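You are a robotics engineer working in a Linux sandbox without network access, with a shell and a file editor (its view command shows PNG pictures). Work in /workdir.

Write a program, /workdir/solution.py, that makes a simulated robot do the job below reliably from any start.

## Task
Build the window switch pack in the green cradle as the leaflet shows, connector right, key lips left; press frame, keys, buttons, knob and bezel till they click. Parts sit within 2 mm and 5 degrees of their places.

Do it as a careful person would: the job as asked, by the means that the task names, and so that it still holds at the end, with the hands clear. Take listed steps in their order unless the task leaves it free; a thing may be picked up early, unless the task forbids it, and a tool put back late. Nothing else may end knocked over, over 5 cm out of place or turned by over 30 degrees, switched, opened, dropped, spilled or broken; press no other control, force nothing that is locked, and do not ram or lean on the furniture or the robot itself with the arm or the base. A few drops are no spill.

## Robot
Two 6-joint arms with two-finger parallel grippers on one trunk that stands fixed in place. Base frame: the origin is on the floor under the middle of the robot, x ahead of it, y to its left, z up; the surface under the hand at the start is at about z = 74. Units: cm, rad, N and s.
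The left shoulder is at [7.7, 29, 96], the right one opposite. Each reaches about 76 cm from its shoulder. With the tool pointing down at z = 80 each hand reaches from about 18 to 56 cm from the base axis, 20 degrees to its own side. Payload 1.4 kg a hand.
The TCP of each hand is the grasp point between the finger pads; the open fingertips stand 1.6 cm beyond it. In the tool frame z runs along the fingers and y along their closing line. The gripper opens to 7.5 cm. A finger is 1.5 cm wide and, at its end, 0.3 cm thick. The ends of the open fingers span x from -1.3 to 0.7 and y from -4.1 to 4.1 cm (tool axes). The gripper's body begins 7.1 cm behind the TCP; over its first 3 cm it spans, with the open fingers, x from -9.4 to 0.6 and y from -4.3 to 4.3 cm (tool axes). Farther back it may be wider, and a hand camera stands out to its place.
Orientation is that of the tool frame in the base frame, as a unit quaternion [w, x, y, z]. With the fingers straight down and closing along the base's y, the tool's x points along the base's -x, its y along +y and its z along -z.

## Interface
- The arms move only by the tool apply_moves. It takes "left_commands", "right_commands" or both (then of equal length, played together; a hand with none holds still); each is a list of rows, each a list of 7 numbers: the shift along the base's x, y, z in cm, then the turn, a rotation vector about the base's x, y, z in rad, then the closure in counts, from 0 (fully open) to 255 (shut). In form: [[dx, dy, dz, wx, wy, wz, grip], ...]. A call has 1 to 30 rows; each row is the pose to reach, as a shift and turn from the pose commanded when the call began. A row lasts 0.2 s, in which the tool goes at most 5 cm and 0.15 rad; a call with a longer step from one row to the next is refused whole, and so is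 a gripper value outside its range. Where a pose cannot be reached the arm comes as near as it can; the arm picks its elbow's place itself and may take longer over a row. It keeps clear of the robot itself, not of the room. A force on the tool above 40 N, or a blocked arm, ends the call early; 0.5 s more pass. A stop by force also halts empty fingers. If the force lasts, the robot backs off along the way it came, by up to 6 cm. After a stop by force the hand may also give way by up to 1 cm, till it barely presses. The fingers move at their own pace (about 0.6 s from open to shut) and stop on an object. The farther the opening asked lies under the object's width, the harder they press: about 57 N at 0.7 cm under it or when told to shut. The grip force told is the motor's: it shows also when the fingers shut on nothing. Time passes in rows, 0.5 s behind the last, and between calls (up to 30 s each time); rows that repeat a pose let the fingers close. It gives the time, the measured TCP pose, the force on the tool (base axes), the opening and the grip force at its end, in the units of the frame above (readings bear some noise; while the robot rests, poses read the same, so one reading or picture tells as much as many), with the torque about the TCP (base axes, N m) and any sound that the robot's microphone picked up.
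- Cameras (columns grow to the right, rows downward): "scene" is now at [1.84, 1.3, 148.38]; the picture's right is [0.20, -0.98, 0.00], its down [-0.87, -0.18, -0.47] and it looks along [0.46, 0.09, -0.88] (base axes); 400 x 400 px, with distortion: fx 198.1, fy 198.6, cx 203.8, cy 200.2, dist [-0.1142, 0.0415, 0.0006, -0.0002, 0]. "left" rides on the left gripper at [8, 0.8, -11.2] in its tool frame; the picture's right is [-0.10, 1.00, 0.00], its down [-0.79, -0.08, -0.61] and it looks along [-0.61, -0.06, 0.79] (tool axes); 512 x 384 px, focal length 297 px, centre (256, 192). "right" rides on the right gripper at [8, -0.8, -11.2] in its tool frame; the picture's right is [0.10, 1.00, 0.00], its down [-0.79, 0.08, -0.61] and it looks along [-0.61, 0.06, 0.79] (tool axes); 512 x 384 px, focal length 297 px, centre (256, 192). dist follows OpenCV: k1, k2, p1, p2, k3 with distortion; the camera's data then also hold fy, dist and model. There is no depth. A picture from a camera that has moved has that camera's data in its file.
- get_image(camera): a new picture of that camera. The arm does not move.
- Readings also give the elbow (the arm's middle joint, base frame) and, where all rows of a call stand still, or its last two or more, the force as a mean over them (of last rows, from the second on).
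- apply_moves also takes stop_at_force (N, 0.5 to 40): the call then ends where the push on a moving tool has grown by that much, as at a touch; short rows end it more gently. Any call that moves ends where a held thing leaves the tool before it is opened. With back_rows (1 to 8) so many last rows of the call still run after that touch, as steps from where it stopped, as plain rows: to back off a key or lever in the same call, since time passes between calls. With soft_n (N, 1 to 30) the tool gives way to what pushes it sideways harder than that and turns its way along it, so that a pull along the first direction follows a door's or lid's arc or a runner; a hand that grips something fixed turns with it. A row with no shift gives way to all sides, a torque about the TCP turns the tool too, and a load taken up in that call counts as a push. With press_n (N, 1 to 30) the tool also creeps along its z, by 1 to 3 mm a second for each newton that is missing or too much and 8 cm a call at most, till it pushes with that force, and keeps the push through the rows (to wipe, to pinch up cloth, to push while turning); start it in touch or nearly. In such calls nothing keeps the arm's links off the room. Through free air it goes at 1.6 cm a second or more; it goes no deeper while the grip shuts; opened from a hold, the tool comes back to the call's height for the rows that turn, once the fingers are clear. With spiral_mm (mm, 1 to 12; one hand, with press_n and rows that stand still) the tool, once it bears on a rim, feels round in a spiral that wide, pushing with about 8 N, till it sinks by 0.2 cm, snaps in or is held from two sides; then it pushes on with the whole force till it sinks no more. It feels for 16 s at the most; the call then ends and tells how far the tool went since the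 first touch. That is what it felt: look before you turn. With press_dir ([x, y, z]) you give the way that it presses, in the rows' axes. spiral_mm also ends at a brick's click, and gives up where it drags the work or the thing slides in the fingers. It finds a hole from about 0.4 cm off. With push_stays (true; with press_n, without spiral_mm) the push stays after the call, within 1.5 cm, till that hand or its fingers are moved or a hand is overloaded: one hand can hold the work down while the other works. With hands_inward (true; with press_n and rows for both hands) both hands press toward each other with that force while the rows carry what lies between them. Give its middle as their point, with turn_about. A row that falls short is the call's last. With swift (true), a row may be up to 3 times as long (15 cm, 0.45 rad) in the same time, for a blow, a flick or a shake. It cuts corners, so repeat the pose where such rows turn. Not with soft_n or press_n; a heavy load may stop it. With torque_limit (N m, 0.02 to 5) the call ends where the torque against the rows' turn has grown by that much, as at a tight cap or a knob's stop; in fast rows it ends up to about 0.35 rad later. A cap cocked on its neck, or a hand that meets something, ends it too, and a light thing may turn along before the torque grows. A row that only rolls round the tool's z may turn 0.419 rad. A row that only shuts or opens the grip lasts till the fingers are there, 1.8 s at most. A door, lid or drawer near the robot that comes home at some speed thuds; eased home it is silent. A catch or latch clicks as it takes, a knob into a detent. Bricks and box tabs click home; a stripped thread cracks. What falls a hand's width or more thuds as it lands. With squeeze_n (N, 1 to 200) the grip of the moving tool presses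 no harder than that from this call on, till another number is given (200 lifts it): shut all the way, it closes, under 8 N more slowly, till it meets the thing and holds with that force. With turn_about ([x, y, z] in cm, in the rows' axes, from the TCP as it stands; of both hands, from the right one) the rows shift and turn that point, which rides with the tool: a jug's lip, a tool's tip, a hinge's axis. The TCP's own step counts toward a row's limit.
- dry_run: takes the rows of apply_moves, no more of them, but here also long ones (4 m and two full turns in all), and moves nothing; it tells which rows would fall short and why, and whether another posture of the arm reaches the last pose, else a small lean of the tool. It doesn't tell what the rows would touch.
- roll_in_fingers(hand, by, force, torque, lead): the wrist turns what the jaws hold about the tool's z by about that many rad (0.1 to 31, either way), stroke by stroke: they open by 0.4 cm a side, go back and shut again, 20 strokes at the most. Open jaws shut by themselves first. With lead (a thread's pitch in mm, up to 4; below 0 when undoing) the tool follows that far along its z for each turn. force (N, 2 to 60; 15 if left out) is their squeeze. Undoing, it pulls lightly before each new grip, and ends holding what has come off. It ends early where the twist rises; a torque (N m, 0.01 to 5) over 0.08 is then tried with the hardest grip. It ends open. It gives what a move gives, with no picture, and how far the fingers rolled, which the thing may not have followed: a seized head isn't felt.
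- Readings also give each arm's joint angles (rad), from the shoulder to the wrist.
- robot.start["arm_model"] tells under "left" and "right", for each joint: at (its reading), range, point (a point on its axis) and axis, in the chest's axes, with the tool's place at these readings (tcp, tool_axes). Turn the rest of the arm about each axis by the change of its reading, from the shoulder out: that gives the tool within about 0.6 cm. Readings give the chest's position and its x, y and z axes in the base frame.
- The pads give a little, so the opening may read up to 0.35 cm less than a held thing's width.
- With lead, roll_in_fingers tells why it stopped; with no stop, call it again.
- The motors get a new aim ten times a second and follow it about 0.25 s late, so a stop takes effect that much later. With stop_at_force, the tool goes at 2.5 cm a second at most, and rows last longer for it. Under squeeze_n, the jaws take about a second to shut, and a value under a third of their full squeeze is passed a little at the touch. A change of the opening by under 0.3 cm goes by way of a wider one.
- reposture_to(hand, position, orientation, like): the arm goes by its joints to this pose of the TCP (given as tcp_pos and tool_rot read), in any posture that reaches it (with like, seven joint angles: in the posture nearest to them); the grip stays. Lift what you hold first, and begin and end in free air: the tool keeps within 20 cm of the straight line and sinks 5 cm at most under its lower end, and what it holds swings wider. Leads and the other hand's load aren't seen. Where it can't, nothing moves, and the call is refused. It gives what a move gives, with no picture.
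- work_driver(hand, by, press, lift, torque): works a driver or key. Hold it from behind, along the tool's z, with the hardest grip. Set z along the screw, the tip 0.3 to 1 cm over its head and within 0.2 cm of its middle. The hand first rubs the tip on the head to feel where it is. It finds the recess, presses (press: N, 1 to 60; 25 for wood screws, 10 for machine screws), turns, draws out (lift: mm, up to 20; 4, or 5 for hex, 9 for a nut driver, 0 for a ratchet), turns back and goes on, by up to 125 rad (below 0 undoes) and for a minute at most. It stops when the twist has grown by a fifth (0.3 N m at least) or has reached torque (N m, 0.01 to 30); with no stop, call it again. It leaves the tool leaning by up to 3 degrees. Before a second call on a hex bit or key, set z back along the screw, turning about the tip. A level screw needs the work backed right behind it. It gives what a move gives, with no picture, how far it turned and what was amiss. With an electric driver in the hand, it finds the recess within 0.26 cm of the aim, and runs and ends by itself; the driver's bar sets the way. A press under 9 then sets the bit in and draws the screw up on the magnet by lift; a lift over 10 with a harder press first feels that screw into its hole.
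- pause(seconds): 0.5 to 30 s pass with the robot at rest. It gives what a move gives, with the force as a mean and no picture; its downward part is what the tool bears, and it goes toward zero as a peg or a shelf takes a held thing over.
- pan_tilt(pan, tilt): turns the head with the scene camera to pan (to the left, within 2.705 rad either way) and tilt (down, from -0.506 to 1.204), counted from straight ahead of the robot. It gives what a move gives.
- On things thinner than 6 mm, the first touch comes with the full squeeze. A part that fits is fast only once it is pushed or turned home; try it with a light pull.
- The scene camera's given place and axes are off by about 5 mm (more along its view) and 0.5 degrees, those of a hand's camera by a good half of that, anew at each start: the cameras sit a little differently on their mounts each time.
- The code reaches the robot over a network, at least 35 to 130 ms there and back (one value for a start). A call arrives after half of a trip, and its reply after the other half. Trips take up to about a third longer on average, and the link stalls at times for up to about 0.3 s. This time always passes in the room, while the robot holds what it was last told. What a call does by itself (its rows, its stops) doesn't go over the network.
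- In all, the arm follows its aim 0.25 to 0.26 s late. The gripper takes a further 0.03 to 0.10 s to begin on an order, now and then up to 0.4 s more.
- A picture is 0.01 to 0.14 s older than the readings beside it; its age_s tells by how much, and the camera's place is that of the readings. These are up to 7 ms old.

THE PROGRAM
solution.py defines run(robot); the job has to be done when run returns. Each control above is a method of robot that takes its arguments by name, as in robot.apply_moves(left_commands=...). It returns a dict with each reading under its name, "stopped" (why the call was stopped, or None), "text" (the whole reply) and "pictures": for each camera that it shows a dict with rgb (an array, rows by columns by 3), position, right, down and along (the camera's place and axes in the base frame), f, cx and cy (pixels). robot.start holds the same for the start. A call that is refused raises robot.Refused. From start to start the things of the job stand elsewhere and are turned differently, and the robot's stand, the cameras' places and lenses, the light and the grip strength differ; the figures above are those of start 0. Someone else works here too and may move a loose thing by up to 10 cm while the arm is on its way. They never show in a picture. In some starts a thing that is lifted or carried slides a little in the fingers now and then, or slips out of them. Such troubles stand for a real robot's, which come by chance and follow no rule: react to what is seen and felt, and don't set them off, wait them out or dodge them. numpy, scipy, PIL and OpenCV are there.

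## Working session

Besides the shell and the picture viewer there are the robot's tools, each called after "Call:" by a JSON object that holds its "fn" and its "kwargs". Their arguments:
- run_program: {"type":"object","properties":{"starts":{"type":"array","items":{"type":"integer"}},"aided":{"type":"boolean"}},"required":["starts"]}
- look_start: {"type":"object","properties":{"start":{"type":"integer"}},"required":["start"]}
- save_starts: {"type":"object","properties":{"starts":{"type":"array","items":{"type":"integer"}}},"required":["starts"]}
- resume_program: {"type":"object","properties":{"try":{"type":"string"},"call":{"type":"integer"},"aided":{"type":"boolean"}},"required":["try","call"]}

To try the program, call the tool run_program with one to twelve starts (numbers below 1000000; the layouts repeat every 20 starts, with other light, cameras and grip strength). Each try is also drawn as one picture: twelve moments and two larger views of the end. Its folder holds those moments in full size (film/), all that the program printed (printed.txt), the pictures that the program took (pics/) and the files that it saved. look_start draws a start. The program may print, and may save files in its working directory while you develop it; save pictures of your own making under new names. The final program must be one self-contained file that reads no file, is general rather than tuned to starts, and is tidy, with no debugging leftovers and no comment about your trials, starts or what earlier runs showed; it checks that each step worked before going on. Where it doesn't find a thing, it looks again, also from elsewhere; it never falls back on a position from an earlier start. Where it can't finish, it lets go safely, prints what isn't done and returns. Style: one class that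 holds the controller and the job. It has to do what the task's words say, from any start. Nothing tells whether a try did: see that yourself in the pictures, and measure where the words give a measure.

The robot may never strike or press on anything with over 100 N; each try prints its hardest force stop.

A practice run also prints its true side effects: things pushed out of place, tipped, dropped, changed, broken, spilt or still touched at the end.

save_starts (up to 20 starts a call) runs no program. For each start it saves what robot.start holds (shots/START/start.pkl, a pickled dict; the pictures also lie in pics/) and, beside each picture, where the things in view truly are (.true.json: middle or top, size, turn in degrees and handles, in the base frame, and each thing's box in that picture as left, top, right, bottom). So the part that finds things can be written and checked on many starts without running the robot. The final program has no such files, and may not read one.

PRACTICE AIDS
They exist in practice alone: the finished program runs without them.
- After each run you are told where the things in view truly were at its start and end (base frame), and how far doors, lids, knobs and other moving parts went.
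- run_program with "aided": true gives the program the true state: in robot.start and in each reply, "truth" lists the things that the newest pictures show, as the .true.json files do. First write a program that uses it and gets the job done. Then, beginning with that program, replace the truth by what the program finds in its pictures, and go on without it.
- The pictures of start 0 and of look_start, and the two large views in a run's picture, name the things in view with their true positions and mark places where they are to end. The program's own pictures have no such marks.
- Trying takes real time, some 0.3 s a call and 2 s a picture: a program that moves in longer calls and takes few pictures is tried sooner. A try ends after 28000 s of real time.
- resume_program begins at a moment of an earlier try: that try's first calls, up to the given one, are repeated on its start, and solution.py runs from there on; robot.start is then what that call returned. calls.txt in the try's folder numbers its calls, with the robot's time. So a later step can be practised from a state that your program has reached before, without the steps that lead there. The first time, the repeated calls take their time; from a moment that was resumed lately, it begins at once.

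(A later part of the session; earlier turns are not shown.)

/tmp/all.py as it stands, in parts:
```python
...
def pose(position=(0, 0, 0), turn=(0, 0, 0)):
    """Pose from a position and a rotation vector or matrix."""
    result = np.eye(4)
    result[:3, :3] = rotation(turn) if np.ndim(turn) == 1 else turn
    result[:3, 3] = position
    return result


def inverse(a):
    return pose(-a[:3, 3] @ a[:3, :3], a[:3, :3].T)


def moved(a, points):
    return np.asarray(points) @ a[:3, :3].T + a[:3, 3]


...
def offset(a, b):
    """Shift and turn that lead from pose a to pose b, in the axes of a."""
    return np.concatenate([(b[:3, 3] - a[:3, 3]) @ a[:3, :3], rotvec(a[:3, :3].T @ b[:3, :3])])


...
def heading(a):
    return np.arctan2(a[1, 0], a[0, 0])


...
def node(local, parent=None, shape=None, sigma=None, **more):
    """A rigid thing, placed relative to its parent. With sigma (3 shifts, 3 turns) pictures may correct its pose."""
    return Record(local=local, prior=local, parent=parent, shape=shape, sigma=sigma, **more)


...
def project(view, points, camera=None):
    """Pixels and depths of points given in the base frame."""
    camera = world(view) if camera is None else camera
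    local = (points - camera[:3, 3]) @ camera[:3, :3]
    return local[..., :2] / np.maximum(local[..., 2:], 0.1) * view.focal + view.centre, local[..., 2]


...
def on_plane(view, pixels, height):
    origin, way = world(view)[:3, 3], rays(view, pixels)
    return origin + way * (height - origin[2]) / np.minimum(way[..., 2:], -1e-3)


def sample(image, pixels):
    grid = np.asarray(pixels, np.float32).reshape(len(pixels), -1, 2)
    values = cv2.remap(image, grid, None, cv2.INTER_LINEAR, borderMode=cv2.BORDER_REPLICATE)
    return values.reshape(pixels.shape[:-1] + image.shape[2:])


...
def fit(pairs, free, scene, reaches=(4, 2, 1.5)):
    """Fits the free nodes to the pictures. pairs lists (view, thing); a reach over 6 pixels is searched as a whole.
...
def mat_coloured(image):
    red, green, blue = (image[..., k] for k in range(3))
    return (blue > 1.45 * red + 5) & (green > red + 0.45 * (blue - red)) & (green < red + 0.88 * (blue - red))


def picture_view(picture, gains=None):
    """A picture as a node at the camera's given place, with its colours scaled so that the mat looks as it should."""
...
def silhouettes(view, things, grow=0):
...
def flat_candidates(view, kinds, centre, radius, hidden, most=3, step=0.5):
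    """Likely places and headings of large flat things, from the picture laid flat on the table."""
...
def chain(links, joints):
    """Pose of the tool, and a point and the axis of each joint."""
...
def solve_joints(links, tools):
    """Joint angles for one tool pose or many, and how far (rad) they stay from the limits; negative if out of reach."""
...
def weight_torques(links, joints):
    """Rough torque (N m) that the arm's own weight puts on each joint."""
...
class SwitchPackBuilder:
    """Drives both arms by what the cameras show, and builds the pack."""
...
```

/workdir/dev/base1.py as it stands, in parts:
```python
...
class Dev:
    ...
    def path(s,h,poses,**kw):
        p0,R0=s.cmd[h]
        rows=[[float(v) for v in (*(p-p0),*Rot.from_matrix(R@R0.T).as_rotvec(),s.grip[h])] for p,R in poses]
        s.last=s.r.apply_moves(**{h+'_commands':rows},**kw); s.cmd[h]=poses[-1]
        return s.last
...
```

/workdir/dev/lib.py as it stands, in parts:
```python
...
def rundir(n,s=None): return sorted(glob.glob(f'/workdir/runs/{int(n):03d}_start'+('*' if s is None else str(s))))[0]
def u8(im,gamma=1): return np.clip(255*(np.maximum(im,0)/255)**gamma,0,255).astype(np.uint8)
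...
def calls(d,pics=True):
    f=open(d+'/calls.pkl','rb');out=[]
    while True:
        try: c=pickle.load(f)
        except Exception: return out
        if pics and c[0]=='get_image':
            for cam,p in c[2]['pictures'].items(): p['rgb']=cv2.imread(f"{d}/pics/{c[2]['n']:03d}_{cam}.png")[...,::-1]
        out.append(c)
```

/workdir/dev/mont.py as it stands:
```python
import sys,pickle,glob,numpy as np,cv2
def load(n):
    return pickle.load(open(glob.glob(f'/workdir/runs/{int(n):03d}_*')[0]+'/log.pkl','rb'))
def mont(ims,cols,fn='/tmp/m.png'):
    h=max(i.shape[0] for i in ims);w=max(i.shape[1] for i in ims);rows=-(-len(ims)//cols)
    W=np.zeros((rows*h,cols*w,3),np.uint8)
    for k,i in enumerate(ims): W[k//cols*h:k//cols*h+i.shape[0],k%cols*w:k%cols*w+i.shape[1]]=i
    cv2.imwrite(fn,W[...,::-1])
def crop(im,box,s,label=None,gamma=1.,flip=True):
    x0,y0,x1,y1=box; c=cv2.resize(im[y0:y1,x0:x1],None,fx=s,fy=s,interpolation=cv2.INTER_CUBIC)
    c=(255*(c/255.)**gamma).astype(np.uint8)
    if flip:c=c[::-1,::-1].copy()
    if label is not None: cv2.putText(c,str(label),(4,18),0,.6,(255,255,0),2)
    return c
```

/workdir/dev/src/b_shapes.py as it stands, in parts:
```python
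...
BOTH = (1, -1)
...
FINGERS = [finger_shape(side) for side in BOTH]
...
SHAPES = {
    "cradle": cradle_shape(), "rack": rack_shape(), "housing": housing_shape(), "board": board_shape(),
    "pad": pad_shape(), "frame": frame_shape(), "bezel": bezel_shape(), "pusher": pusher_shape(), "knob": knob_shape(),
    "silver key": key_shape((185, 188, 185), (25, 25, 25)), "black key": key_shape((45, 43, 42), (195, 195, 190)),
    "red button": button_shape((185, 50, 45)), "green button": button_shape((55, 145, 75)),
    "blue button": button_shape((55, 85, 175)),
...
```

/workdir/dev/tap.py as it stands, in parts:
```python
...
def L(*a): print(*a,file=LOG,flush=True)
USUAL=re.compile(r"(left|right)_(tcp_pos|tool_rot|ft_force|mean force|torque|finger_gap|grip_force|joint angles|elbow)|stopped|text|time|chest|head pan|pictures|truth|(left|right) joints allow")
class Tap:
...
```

```bash
cd /workdir/dev; sed -n 9,24p ../runs/010_start0/log.txt; grep -h '!' ../runs/010_*/log.txt | head; cat > k1.py <<'E'
from lib import *
from scipy.optimize import least_squares
NAMES={'dark grey housing':'housing','green circuit board':'board','silicone key pad':'pad','white guide frame':'frame','grey trim bezel':'bezel'}
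out={}
for s in (0,1,3):
    C=calls(rundir(10,s)); b=SwitchPackBuilder(Record(start=C[0][2]))
    sc=[c for c in C if c[0]=='get_image'][0][2]; v=picture_view(sc['pictures']['scene'])
    m=mat_coloured(cv2.GaussianBlur(v.image,(0,0),1))&(v.image[...,2]>90);c=np.median(on_plane(v,np.argwhere(m)[:,::-1],74),0)
    T=flat_candidates(v,['cradle'],c,40,m&False,1)['cradle'][0]
    if T[:2,1]@T[:2,3]<0:T=T@pose(turn=(0,0,np.pi))
    T[2,3]=74.7
    cr=node(T,shape=SHAPES['cradle'])
    for arm in b.arms:
        recs=[(c[1],C[i+1][2]) for i,c in enumerate(C) if c[0]=='mark' and c[1]['arm']==arm.name]
        mount=node(arm.mount,sigma=[.2,.2,.4,.004,.004,.004]); V=[]
        for mk,rep in recs:
            v=picture_view(rep['pictures'][arm.name]); v.usable[290:]=0; v.mk=mk
            v.q=solve_joints(arm.links,v.local@inverse(arm.given_mount))[0]; v.local=np.eye(4); v.parent=mount
            v.f=[node(pose((0,sd*mk['gap']/2,0)),None,f) for sd,f in zip(BOTH,FINGERS)]; V.append(v)
        for g in (0.6,3,6):
            sub=[v for v in V if abs(v.mk['gap']-g)<.3][:6]; mount.local=mount.prior
            r=fit([(v,f) for v in sub for f in sub[0].f],[mount],sub[0].f,(14,5,3,1.5,1.5)); print(s,arm.name,g,{v.mk['gap'] for v in sub},offset(mount.prior,mount.local)*[10,10,10,1e3,1e3,1e3],r.share.mean().round(2))
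        print(' moved since reading',np.std([v.q-v.mk['joints'] for v in V],0)*1e3)
        M=mount.local; z=np.zeros(6); D=[]
        for v in V:
            hand=node(chain(arm.links,v.q+z)[0],sigma=[1,1,1,.05,.05,.05]); v.parent=hand; v.local=M
            for f in v.f:f.parent=hand
            r=fit([(v,cr)],[hand],[cr]+v.f,(45,12,5,3,2,1.5) if len(D)<4 else (20,5,3,2,1.5))
            if r.share[0]>.75 and r.count[0]>100:
                D.append(dict(q=v.q,H=hand.local,info=r.information,**v.mk))
                z=least_squares(lambda z:np.concatenate([offset(d['H'],chain(arm.links,d['q']+z)[0])*[1,1,1,20,20,20] for d in D[-6:]]+[z]),z).x
        print(' ',len(D),len(V),z*1e3)
        out[s,arm.name]=dict(D=D,links=arm.links,T=T,all=[v.mk for v in V])
pickle.dump(out,open('k1.pkl','wb'))
E
python3 k1.py
```

```text
left 325
left 0 9.1 [ 2. 15. -9. 14. -0. -0.] [ 1.  1. -1. -1.  1.  1.]
   ! 7 get_image {'taken': ''}
left 1 12.4 [ 1.  2. 13. -3. -2. -0.] [ 1.  1. -1.  1. -1. -1.]
   ! 9 get_image {'taken': ''}
left 2 15.0 [ 2. 10. -9. 16. -0.  5.] [ 1. -1.  1.  1.  1. -1.]
   ! 11 get_image {'taken': ''}
left 3 19.3 [ 2.  1. -2.  3. -1.  1.] [ 1. -1.  1. -1.  1.  1.]
   ! 13 get_image {'taken': ''}
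left 4 21.4 [-2.  4. 11. -4. -0.  2.] [-1.  1. -1.  1. -1. -1.]
   ! 15 get_image {'taken': ''}
left 5 23.3 [ 7.  1. -6.  9.  2.  5.] [ 1. -1.  1. -1.  1.  1.]
   ! 17 get_image {'taken': ''}
   ! 19 get_image {'taken': ''}
left 6 26.7 [-1.  2. -5.  7. -1. -0.] [-1. -1.  1. -1. -1. -1.]
   ! 21 get_image {'taken': ''}
   ! 5 get_image {'taken': ''}
   ! 7 get_image {'taken': ''}
   ! 9 get_image {'taken': ''}
   ! 11 get_image {'taken': ''}
   ! 13 get_image {'taken': ''}
   ! 15 get_image {'taken': ''}
   ! 17 get_image {'taken': ''}
   ! 19 get_image {'taken': ''}
   ! 21 get_image {'taken': ''}
   ! 23 get_image {'taken': ''}[ WARN:0@0.310] global loadsave.cpp:275 findDecoder imread_('/workdir/runs/010_start0/pics/005_scene.png'): can't open/read file: check file path/integrity
Traceback (most recent call last):
  File "/workdir/dev/k1.py", line 6, in <module>
    C=calls(rundir(10,s)); b=SwitchPackBuilder(Record(start=C[0][2]))
  File "/workdir/dev/lib.py", line 26, in calls
    for cam,p in c[2]['pictures'].items(): p['rgb']=cv2.imread(f"{d}/pics/{c[2]['n']:03d}_{cam}.png")[...,::-1]
                                                    ~~~~~~~~~~~~~~~~~~~~~~~~~~~~~~~~~~~~~~~~~~~~~~~~~^^^^^^^^^^
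TypeError: 'NoneType' object is not subscriptable
```

```bash
cd /workdir/dev; ls ../runs/010_start0/pics/*.png | xargs -n1 basename | tr '\n' ' '; echo; head -8 ../runs/010_start0/calls.txt; ls -la ../runs/010_start0
```

```text
000_left.png 000_right.png 000_scene.png 006_scene.png 008_left.png 011_left.png 013_left.png 016_left.png 018_left.png 020_left.png 023_left.png 025_left.png 027_left.png 030_left.png 032_left.png 035_left.png 037_left.png 039_left.png 042_left.png 044_left.png 047_left.png 049_left.png 052_left.png 054_left.png 056_left.png 059_left.png 061_left.png 064_left.png 066_left.png 068_left.png 071_left.png 073_left.png 075_left.png 078_left.png 080_left.png 083_left.png 085_left.png 087_left.png 090_left.png 092_left.png 094_left.png 097_left.png 099_left.png 103_right.png 106_right.png 108_right.png 110_right.png 113_right.png 115_right.png 117_right.png 119_right.png 122_right.png 124_right.png 126_right.png 129_right.png 131_right.png 133_right.png 136_right.png 138_right.png 140_right.png 142_right.png 145_right.png 147_right.png 149_right.png 152_right.png 154_right.png 156_right.png 158_right.png 161_right.png 163_right.png 165_right.png 167_right.png 170_right.png 172_right.png 174_right.png 176_right.png 178_right.png 181_right.png 183_right.png 185_right.png 187_right.png 189_right.png 
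1 0.8 s reposture_to
2 2.8 s apply_moves
3 3.6 s reposture_to
4 5.8 s apply_moves
5 5.9 s get_image
6 9.1 s apply_moves
7 9.2 s get_image
8 12.4 s apply_moves
total 3364
drwxr-xr-x  4 agent agent    4096 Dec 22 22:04 .
drwxr-xr-x 14 agent agent    4096 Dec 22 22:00 ..
-rw-r--r--  1 agent agent 2306712 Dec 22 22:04 calls.pkl
-rw-r--r--  1 agent agent    3562 Jan  1  1970 calls.txt
drwxr-xr-x  2 agent agent    4096 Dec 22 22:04 film
-rw-r--r--  1 agent agent 1056388 Jan  1  1970 film.png
-rw-r--r--  1 agent agent    7360 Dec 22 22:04 log.txt
drwxr-xr-x  2 agent agent    4096 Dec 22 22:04 pics
-rw-r--r--  1 agent agent       0 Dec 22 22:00 printed.txt
-rw-r--r--  1 agent agent   48034 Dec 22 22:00 solution.py
```

```bash
cd /workdir/dev; sed -i 's/|pictures|truth|/|pictures|taken|truth|/' tap.py; python3 - <<'E'
s=open('lib.py').read()
s=s.replace("f=open(d+'/calls.pkl','rb');out=[]","f=open(d+'/calls.pkl','rb');out=[];files=sorted(glob.glob(d+'/pics/*.png'),key=lambda x:int(os.path.basename(x).split('_')[0]))[3:]")
s=s.replace("""        if pics and c[0]=='get_image':
            for cam,p in c[2]['pictures'].items(): p['rgb']=cv2.imread(f"{d}/pics/{c[2]['n']:03d}_{cam}.png")[...,::-1]
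""","""        if c[0]=='get_image':
            for cam,p in c[2]['pictures'].items():
                p['file']=files.pop(0); assert cam in p['file']
                if pics: p['rgb']=cv2.imread(p['file'])[...,::-1]
""")
open('lib.py','w').write(s)
E
python3 k1.py
```

```text
0 left 0.6 {0.49, 0.58} [ 1.76 -0.01 13.01 14.46 10.79  0.96] 0.78
0 left 3 {2.99} [2.64 0.   5.85 7.86 4.09 3.9 ] 0.88
0 left 6 {5.98, 5.95} [ 3.22 -0.01  5.87  7.86  0.26  6.42] 0.92
 moved since reading [0.9  1.44 2.77 0.94 1.12 1.21]
  39 39 [  0.55 -10.35  16.51 -37.83  -7.34  67.67]
0 right 0.6 {0.63, 0.66} [ 0.12  1.02 -1.06 11.41 -1.47  3.05] 0.89
0 right 3 {3.03} [-0.65  0.84 -5.35  6.92  3.8   0.07] 0.92
0 right 6 {5.95, 6.05} [-0.58  0.74 -5.3   5.96  3.2   0.5 ] 0.83
 moved since reading [1.05 2.09 4.15 1.65 1.17 1.77]
  36 39 [-36.13  24.45 -23.69  40.28   4.76   6.91]
1 left 0.6 {0.55, 0.53} [-0.23  0.9   2.99  2.04 -0.84 -2.03] 0.92
1 left 3 {2.95, 3.0} [-0.08  0.89  2.27  1.58 -1.99 -1.67] 0.85
1 left 6 {6.03, 6.05} [ 0.13  1.01  0.99  1.45 -3.44 -1.59] 0.92
 moved since reading [0.59 1.71 3.29 1.97 0.96 0.83]
  39 39 [ 47.47   7.47   1.71 -14.    53.55  61.05]
1 right 0.6 {0.68, 0.53} [-1.3   0.19 -9.36 -4.29  8.61 -4.45] 0.69
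1 right 3 {2.98, 3.0} [ 0.36  0.42  1.09  5.64 -2.44  1.2 ] 0.87
1 right 6 {5.97, 6.03} [ 0.01  0.51  0.02  5.08 -0.24  0.04] 0.94
 moved since reading [1.31 1.18 1.95 1.11 0.79 1.35]
  35 39 [-18.47 -58.95 102.55 -36.47  29.59  -0.47]
3 left 0.6 {0.64, 0.69} [-0.32  0.94  7.47  8.94  4.25 -4.99] 0.88
3 left 3 {2.99, 3.04} [ 0.44  0.72  3.5   3.36 -1.55 -3.32] 0.79
3 left 6 {6.0, 6.03} [ 0.46  0.77  4.42  5.17 -1.48 -3.36] 0.88
 moved since reading [ 1.23  6.02 10.82  6.    1.    1.3 ]
  36 39 [ 22.85  19.89 -35.45 -13.54  32.91  -3.24]
3 right 0.6 {0.57, 0.53} [ 0.48  1.66 -5.07  5.22 -1.46  3.57] 0.89
3 right 3 {2.97, 3.06} [-0.03  1.59 -3.94  6.31  2.51  1.78] 0.86
3 right 6 {5.96, 6.03} [ 0.14  1.49 -6.25  3.16  1.26  2.46] 0.9
 moved since reading [1.5  2.41 4.86 3.37 1.12 1.97]
  38 39 [ -0.44 -26.2   46.27 -50.66  27.44  30.46]
```

```bash
cd /workdir/dev; cat > k2.py <<'E'
from lib import *
from scipy.optimize import least_squares
out=pickle.load(open('k1.pkl','rb'))
for key,o in out.items():
    D=o['D'];Lk=o['links']; Q=np.array([d['joints'] for d in D]); TAU=np.array([weight_torques(Lk,q) for q in Q]); LE=np.array([d['last']['lead'] for d in D])
    W=[np.linalg.cholesky(np.linalg.inv(np.linalg.inv(d['info'])+np.diag([.02**2]*3+[.0005**2]*3))).T for d in D]
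    def run(feats):
        F=np.stack([np.ones_like(Q)]+feats,-1); n=F.shape[-1]
        def res(p,raw=False):
            B=pose((p[0],p[1],0)); M=pose(p[2:5],p[5:8]); Z=(F*p[8:].reshape(6,n)).sum(-1)
            R=[offset(d['H'],B@chain(Lk,q+z)[0]@M) for d,q,z in zip(D,Q,Z)]
            if raw: return np.array(R)
            return np.concatenate([w@r for w,r in zip(W,R)]+[p[2:5]/.5,p[5:8]/.01,p[8:]/.05])
        r=least_squares(res,np.zeros(8+6*n),max_nfev=4); R=res(r.x,True)
        return r.cost,R.std(0)*[10,10,10,1e3,1e3,1e3],r.x[8:].reshape(6,n).T*1e3,r.x[:8]
    print(key)
    for name,f in dict(const=[],tau=[TAU],sign=[np.tanh(TAU/.1)],lead=[LE],lin=[Q-Q.mean(0)],sin=[np.sin(Q),np.cos(Q)],sin2=[np.sin(2*Q),np.cos(2*Q)]).items():
        c,s,z,m=run(f); print('  ',name,round(c),s.round(1),z[-1].round(1))
E
python3 k2.py
```

```text
(0, 'left')
   const 1900 [0.8 1.1 0.9 6.9 3.4 3.8] [ -4.3 -12.2  23.3 -40.6  -6.7  59.8]
   tau 1692 [0.9 1.1 0.8 6.7 3.8 3.6] [ -0.    1.3  -1.5  12.5  14.9 -65.2]
   sign 1801 [0.8 1.1 0.9 6.4 3.5 3.5] [   0.    -5.9   10.2    2.1   -0.1 -234.1]
   lead 969 [0.6 0.7 0.7 6.3 3.1 3.4] [-2.8 -1.5 -0.7 -1.2 -1.2 -1.7]
   lin 1477 [0.8 1.  0.8 5.9 3.3 3.2] [ -7.   -2.2  -8.3 -15.   -4.6  -2.9]
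   sin 1444 [0.8 1.  0.8 6.  3.3 2.9] [-5.2 -4.5  6.5 16.3  4.1 -2.3]
   sin2 1524 [0.8 1.1 0.8 6.5 3.4 3.2] [ 0.5 -0.6  1.4  6.1  1.6 -0.8]
(0, 'right')
   const 1813 [1.1 1.  1.3 6.5 4.  3.9] [-3.   5.   7.8 35.3 15.3 35.1]
   tau 1562 [1.1 1.  1.3 5.2 2.9 3.7] [ 0.   0.   1.1 12.6  7.4 11.6]
   sign 1702 [1.1 1.1 1.3 5.5 3.7 3.7] [-0.   2.9  2.1  3.9  0.6 76.4]
   lead 780 [0.6 0.8 1.2 6.3 3.7 2.9] [-2.6 -1.5 -0.2 -0.9 -0.8 -0.3]
   lin 1466 [1.  1.  1.3 5.1 3.  3.2] [-10.2 -12.2 -10.2 -12.3  -1.7  -0.4]
   sin 1419 [1.  1.  1.2 5.2 2.9 3.1] [-18.5  28.2   9.5   9.1   2.   -3.3]
   sin2 1424 [1.  1.  1.3 5.3 2.8 2.9] [ 3.3  6.2  5.8  7.6  3.6 -1.9]
(1, 'left')
   const 2183 [0.8 1.2 0.9 4.  3.1 4.1] [ 9.3 -7.5 12.8  0.3 36.1 24.7]
   tau 2085 [0.7 1.2 0.8 4.  2.8 4.1] [ 0.   1.  -2.6 10.8 12.4  9.8]
   sign 2153 [0.8 1.2 0.9 3.9 2.9 4.1] [-0.  -3.6  5.8  3.7  2.1 71.3]
   lead 975 [0.7 0.4 0.7 3.4 2.6 3.5] [-2.9 -0.7  0.4 -0.4 -1.3 -1.6]
   lin 2016 [0.7 1.2 0.8 3.7 2.8 4.1] [ -5.2  -2.2  -6.3 -10.8  -2.8  -2.3]
   sin 1889 [0.7 1.2 0.8 3.6 2.6 3.6] [ 5.2 35.7  2.7 11.7  4.5 -5.3]
   sin2 1901 [0.7 1.2 0.8 3.5 2.6 3.7] [ 2.   0.1  4.8  8.1 -4.2 -2.3]
(1, 'right')
   const 1535 [1.  1.  0.9 5.7 6.  4.1] [ -1.3 -10.   24.9  -9.9  26.2  13.4]
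   tau 1374 [1.  1.1 0.9 5.2 5.9 4. ] [  0.    0.9  -0.9   8.3  -3.5 -10.8]
   sign 1451 [1.  1.  0.9 5.4 5.6 4. ] [  0.   -3.3   9.2   2.   -1.7 -88.6]
   lead 897 [0.9 0.8 0.8 5.9 6.3 2.8] [-2.8 -1.1 -0.2 -0.8 -1.  -0.8]
   lin 1303 [1.  1.  0.9 5.4 5.7 3.5] [-8.1 -0.4 -2.  -4.8  3.7 -0.4]
   sin 1279 [1.  1.1 0.9 5.4 5.8 3.3] [ 3.3 -7.8  2.5  3.3 -2.9 -1.5]
   sin2 1288 [1.  1.1 0.9 5.5 5.9 3.3] [ 3.  -1.8  0.2  3.4 -2.5 -0.6]
(3, 'left')
   const 1491 [0.8 0.9 0.8 4.8 4.  4. ] [  5.   -1.2   5.  -29.3  28.1 -21.1]
   tau 1289 [0.7 0.9 0.7 4.3 3.8 3.9] [  0.    1.1   2.3   8.6  12.2 -61.1]
   sign 1395 [0.7 0.9 0.7 4.6 3.9 3.7] [   0.    -0.     0.1    2.    -0.1 -230.6]
   lead 615 [0.5 0.5 0.6 4.7 3.5 2.5] [-2.7 -0.9 -0.4 -1.2 -1.4 -1.4]
   lin 1234 [0.7 0.9 0.7 4.3 3.7 3.6] [-2.6 -2.3 -7.3 -8.2 -2.5 -1.9]
   sin 1170 [0.7 0.9 0.7 4.5 3.7 3.4] [10.  16.4  6.6 15.3  3.4 -2.8]
   sin2 1240 [0.7 0.9 0.7 4.7 3.7 3.5] [ 3.1  0.3  2.4  4.1 -1.4 -1.1]
(3, 'right')
   const 2072 [1.  1.2 1.  5.4 3.5 3.8] [  4.    0.4   3.  -34.1  28.6  34.6]
   tau 2033 [1.  1.2 1.  5.3 3.3 3.8] [ -0.    0.6  -1.1   4.8  15.  -33.8]
   sign 2017 [1.  1.2 1.  5.2 3.3 3.7] [  -0.    -1.1    2.3    1.8    2.3 -196.1]
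   lead 494 [0.5 0.5 0.8 5.1 2.8 2.3] [-3.1 -1.1  0.  -0.6 -1.5 -0.7]
   lin 1813 [1.  1.2 1.  4.9 3.4 3.4] [-15.1  -5.9  -3.   -2.4  -4.2  -0.6]
   sin 1709 [0.9 1.2 0.9 4.6 3.3 3. ] [44.3 14.3  0.   8.4  8.1 -4.1]
   sin2 1728 [0.9 1.2 0.9 4.5 3.4 3. ] [ 8.7  2.5  3.5  1.5 -4.1 -1.6]
```

```bash
cd /workdir/dev; cat > k3.py <<'E'
from lib import *
from scipy.optimize import least_squares
out=pickle.load(open('k1.pkl','rb'))
np.set_printoptions(precision=1)
for key,o in list(out.items())[:4]:
    D=o['D'];Lk=o['links']; Q=np.array([d['joints'] for d in D]); TAU=np.array([weight_torques(Lk,q) for q in Q]); LE=np.array([d['last']['lead'] for d in D])
    E=np.array([solve_joints(Lk,d['H'])[0]-d['joints'] for d in D])
    print(key)
    for i in range(1,len(D)):
        if np.abs(Q[i]-Q[i-1]).max()<.05: print('  dq',(Q[i]-Q[i-1])*1e3,'derr*sign',(E[i]-E[i-1])*np.sign(Q[i]-Q[i-1])*1e3,'tau',TAU[i,3:].round(2)*10)
    if key==(0,'left'):
        for d,e,l,t in list(zip(D,E-E.mean(0),LE,TAU))[:26]: print((e*1e3).round(),l.round(),t[3:]*10,'yaw',round(np.degrees(heading(inverse(o['T'])@d['H']))),moved(inverse(d['H']),o['T'][:3,3]).round(),np.sqrt(np.diag(np.linalg.inv(d['info'])))[3:]*1e3)
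E
python3 k3.py
```

```text
(0, 'left')
  dq [-24.   26.8 -15.1  16.5 -24.  -19.1] derr*sign [-3.4 -5.3 -5.7 -5.7 -1.8 -3.5] tau [ 3.1 -0.9  0. ]
  dq [-25.9  25.8 -15.1  22.1 -23.  -20.8] derr*sign [-3.9 -3.1  0.1 -1.1  0.8 -0.8] tau [-0.3 -2.2  0. ]
  dq [ 23.1 -13.7  10.3 -11.8  22.6  19.1] derr*sign [-5.5 -1.2  1.8  1.6 -3.7 -5.6] tau [ 2.3 -0.1  0. ]
  dq [ 23.5 -21.5  22.5 -16.2  17.8  21.1] derr*sign [-3.6 -2.8 -1.7 -1.7  0.6 -1.2] tau [ 2.2 -0.2  0. ]
  dq [ 19.6 -28.8  27.1 -18.5  16.7  16.1] derr*sign [-7.  -2.4  0.5  1.  -4.8 -3.3] tau [3.9 0.8 0. ]
[ 1. -1. -0.  3.  4. -3.] [ 1.  1. -1. -1.  1.  1.] [ 6.1 -1.   0. ] yaw -131 [-0. -4.  9.] [0.9 1.2 0.6]
[-4. -1.  5. -6.  6.  2.] [ 1.  1. -1.  1. -1. -1.] [-0.5 -0.1 -0. ] yaw 169 [-0.  8.  8.] [1.6 1.2 0.4]
[ -5.  -1.   9. -16.   0.   3.] [ 1. -1.  1.  1.  1. -1.] [-2.1 -0.9 -0. ] yaw 140 [1. 7. 8.] [1.7 1.7 0.5]
[-0.  9. -9.  8.  4. -5.] [ 1. -1.  1. -1.  1.  1.] [ 5.  -1.6  0. ] yaw -130 [-5.  9. 14.] [1.2 1.2 0.9]
[  2. -16.  25. -16.  -2.  -1.] [-1.  1. -1.  1. -1. -1.] [ 1.8 -0.3  0. ] yaw -131 [-2.  2. 15.] [1.7 2.5 0.8]
[ 2.  5. -5.  6.  4. -4.] [ 1. -1.  1. -1.  1.  1.] [ 3.5 -1.   0. ] yaw -131 [-5.  9. 14.] [1.4 1.6 1.1]
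[ 5. -0.  1.  0.  6. -0.] [-1.  1. -1.  1. -1. -1.] [ 3.1 -0.9  0. ] yaw -131 [-5.  9. 13.] [1.4 1.6 1.1]
[ 5.  1. -1.  3.  4. -4.] [-1. -1.  1. -1. -1. -1.] [ 6.7 -0.6  0. ] yaw -146 [ 0.  3. 10.] [1.  1.2 0.7]
[  1. -15.  23. -20.  -5.  -1.] [-1.  1. -1.  1. -1.  1.] [-0.5  0.2  0. ] yaw -116 [-3. -6. 13.] [1.8 2.5 0.5]
[ 2.  6. -4.  3.  8. -0.] [ 1. -1.  1. -1.  1. -1.] [ 4.2 -0.6  0. ] yaw -146 [-4.  9. 14.] [1.3 1.3 0.8]
[-0.  9. -8.  8.  2. -4.] [ 1. -1.  1. -1.  1.  1.] [ 4.8 -2.6  0. ] yaw -114 [-2.  2. 16.] [1.5 1.3 0.8]
[  5.  23. -44.  32.  -1.   6.] [-1.  1. -1.  1. -1.  1.] [ 0.4 -1.5  0. ] yaw -85 [-4.  1. 16.] [2.3 1.6 0.8]
[  2.  10. -11.  10.   1.   3.] [ 1. -1.  1. -1.  1.  1.] [ 0.2 -2.3  0. ] yaw -85 [-3. -7. 15.] [2.  1.3 0.8]
[  6.   6. -11.   9.   0.   4.] [-1.  1. -1.  1. -1. -1.] [-0.3 -2.2  0. ] yaw -86 [-3. -8. 14.] [1.9 1.2 0.8]
[ -3.  -2.   4.  -3. -11.  -1.] [-1. -1.  1. -1. -1. -1.] [4.6 0.3 0. ] yaw -161 [-0. -5. 14.] [2.2 1.2 1. ]
[-1.  1. -2.  2.  8. -3.] [ 1.  1. -1. -1.  1.  1.] [4.6 0.2 0. ] yaw -176 [-0.  8.  8.] [1.3 0.9 0.7]
[ -6.  -7.  12. -15.  -9.   1.] [-0.  1. -1.  1.  1. -1.] [-0.3 -0.3 -0. ] yaw 124 [1. 6. 8.] [1.7 1.6 0.6]
[ 0. -5.  8. -5. -8. -3.] [-1. -1.  1. -1.  1.  1.] [ 2.  -0.1  0. ] yaw -146 [ 0. -4.  8.] [1.9 1.6 0.5]
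[-0.  1. -0.  2.  1. -4.] [ 1. -1.  1. -1.  1.  1.] [ 4.  -0.7  0. ] yaw -131 [-0.  2. 10.] [1.1 1.4 0.7]
[  7. -13.  20. -15.   8.   7.] [-1.  1. -1.  1. -1. -1.] [ 2.1  0.  -0. ] yaw -161 [-1.  2. 15.] [2.7 2.1 0.9]
[  1. -12.  22. -16.   5.   2.] [ 1. -1.  1. -1.  1.  1.] [ 2.3 -0.1  0. ] yaw -161 [-1.  3. 15.] [2.7 2.3 1. ]
[ 4. -6.  9. -8.  8.  2.] [-1.  1. -1. -1. -1. -1.] [ 2.   0.2 -0. ] yaw -176 [1. 3. 9.] [2.4 1.3 0.7]
[ 7. -1. -3.  4. -1.  5.] [-1. -1.  1. -1.  1.  1.] [ 1.8 -0.3 -0. ] yaw -116 [-2. -5. 14.] [1.5 2.3 0.6]
[-1.  1. -4.  6.  2.  1.] [ 1.  1. -1. -1.  1.  1.] [ 3.  -1.1  0. ] yaw -116 [-1.  2. 10.] [1.1 1.4 0.6]
[ -0.  18. -21.  16.   0.   7.] [ 1. -1.  1.  1.  1.  1.] [-1. -3.  0.] yaw -84 [-3. -7. 15.] [2.3 1.2 1. ]
[  6.   7. -15.  13.   1.   4.] [-1.  1. -1. -1. -1. -1.] [ 1.  -1.4  0. ] yaw -86 [-1. -5.  9.] [1.4 1.  0.6]
(0, 'right')
  dq [ 23.1  24.3 -11.   14.6  22.9  25.1] derr*sign [-6.1 -3.6  1.8  4.3  1.4 -2.5] tau [ 6.9  1.7 -0. ]
  dq [-23.3 -24.7  30.7 -24.4 -17.   22.1] derr*sign [-4.8  2.  10.1  5.4  2.4 -4.1] tau [-0.6 -1.9  0. ]
  dq [-22.4  24.4  -8.   13.7 -21.8  25.9] derr*sign [-5.5 -2.1  1.8  0.  -4.5 -0.9] tau [ 6.1 -0.7 -0. ]
  dq [ 25.9 -21.4 -18.4  17.3  18.5  27. ] derr*sign [ -4.4   3.3 -15.5 -12.3  -1.2   0.4] tau [5.9 1.2 0. ]
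  dq [ 25.3 -23.   38.2 -29.   19.3 -19.2] derr*sign [-6.  15.2 39.3 22.3 -2.9 -0.4] tau [4.6 2.5 0. ]
(1, 'left')
  dq [ 22.5  27.8 -16.2  19.7  21.2  21.9] derr*sign [-6.9  0.5  1.8 -0.8 -3.3  0.1] tau [ 6.6 -0.2  0. ]
  dq [ 24.  -11.5  10.8  -7.6  20.7 -18.9] derr*sign [-6.  -4.9 -2.6 -3.  -3.1 -1.3] tau [ 0.5 -0.7  0. ]
  dq [-25.7  30.5 -22.4  23.1  20.8  19.1] derr*sign [-3.3 -5.3 -0.4  2.  -8.   0.3] tau [ 6.5  0.2 -0. ]
  dq [-20.4 -18.9  19.7 -16.4  22.1  21. ] derr*sign [-6.9 -2.1 -0.1 -1.7 -3.1 -0.3] tau [ 4.7 -0.4  0. ]
  dq [-21.3  -5.7  -0.4  -2.4  24.1  21. ] derr*sign [-5.5 -5.5  8.9 -7.6 -5.2  0.3] tau [ 2.3 -0.   0. ]
(1, 'right')
  dq [-25.1 -18.9 -23.7  23.7 -19.3  18.9] derr*sign [-4.2  5.3 -9.1 -9.   3.3 -2.8] tau [-0. -2.  0.]
  dq [-23.8  27.5 -12.6  10.9 -21.3 -20.8] derr*sign [-3.7 -2.3  2.7  4.7  0.7 -2.6] tau [ 3.7 -1.8  0. ]
  dq [-22.7 -15.8  18.9 -16.2 -23.8  16. ] derr*sign [-6.  -4.2 -4.2 -6.4 -4.3 -3. ] tau [-0.5  0.7  0. ]
```

```bash
cd /workdir/dev; python3 - <<'E'
from lib import *
from mont import load
log,h=load(5)
ims=[crop(log[i]['pic']['rgb'],(0,0,512,300),1.5,i,gamma=.75) for i in (3,5,12,18)]
mont(ims,2)
E
```

```text
(no output)
```

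View /tmp/m.png

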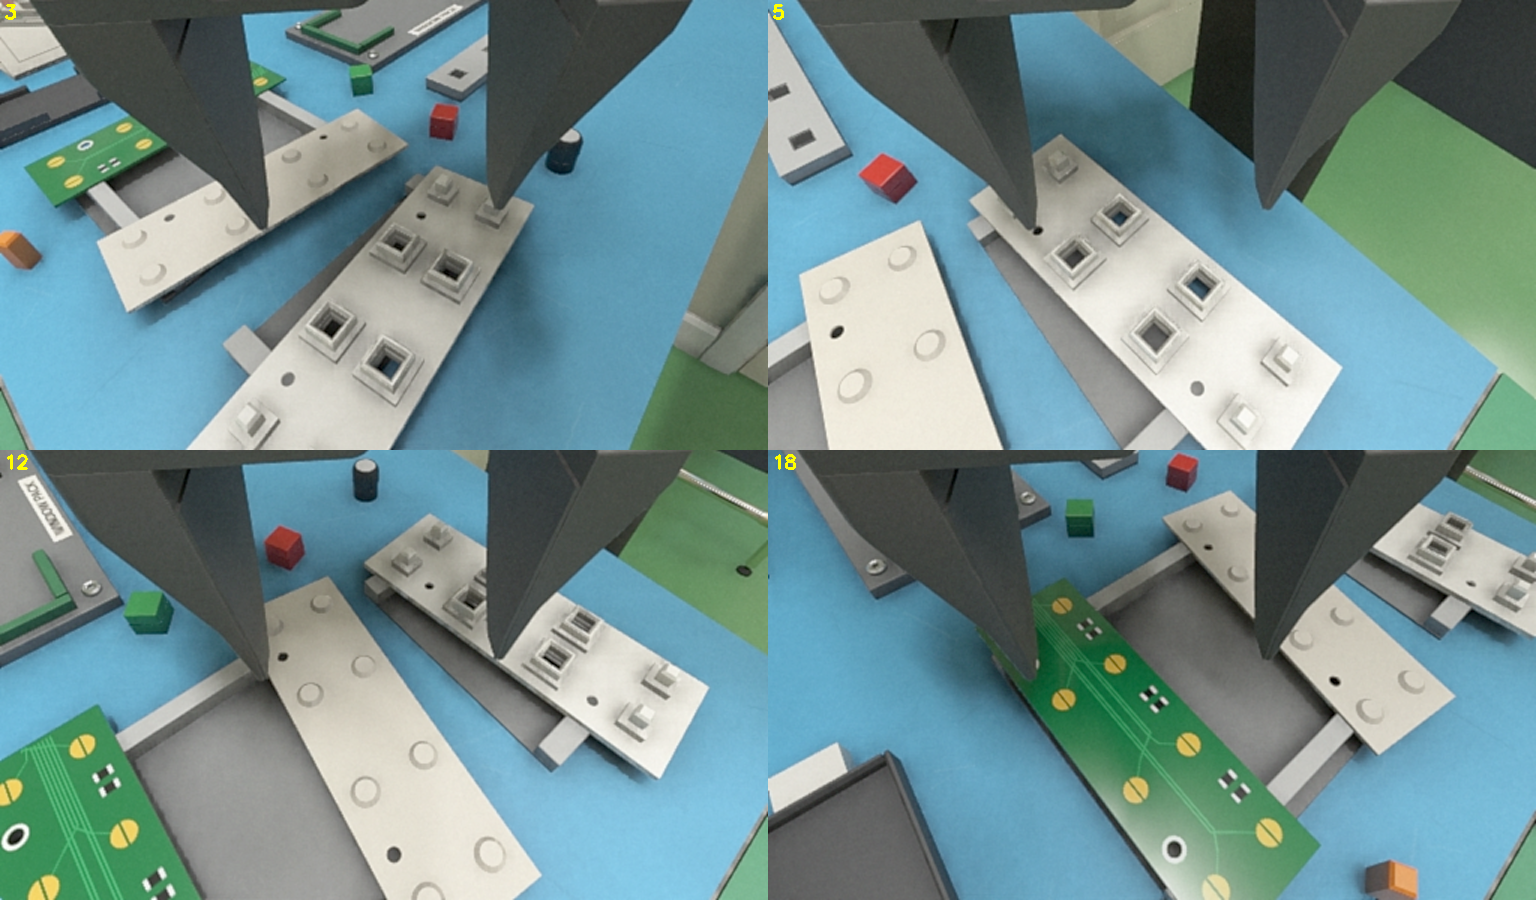

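```bash
cd /workdir/dev; sed -i 's/D.append(dict(q=v.q,H=hand.local,info=r.information,\*\*v.mk))/D.append(dict(q=v.q,H=hand.local,info=r.information,M=M,pic={**v.pic,"rgb":None},truth=v.truth,**v.mk))/; s/v.usable\[290:\]=0; v.mk=mk/v.usable[290:]=0; v.mk=mk; v.pic=rep["pictures"][arm.name]; v.truth=rep["truth"]/' k1.py; python3 k1.py >/dev/null; python3 - <<'E'
from lib import *
out=pickle.load(open('k1.pkl','rb'));ims=[]
for s in (3,0):
    acc=[]
    X,Y=np.meshgrid(np.arange(-30,-10,.04),np.arange(5,-23,-.04))
    for h in('left','right'):
        o=out[s,h]
        for d in o['D']:
            v=picture_view({**d['pic'],'rgb':cv2.imread(d['pic']['file'])[...,::-1]});hand=node(d['H']);v.parent=hand;v.local=d['M'];v.usable[290:]=0
            v.usable*=~silhouettes(v,[node(pose((0,sd*d['gap']/2,0)),hand,f) for sd,f in zip(BOTH,FINGERS)],8)
            px=project(v,moved(o['T'],np.stack([X,Y,X*0+.3],-1)))[0];m=sample(v.usable,px)
            if m.mean()>.3: acc.append(np.where(m[...,None]>.9,sample(v.image,px),np.nan))
    im=u8(np.nan_to_num(np.nanmedian(acc,0)),.7);im[::25,::25]=(255,0,0);im[::125]=255;im[:,::125]=255;ims.append(im)
mont(ims,2)
E
```

```text
(no output)
```

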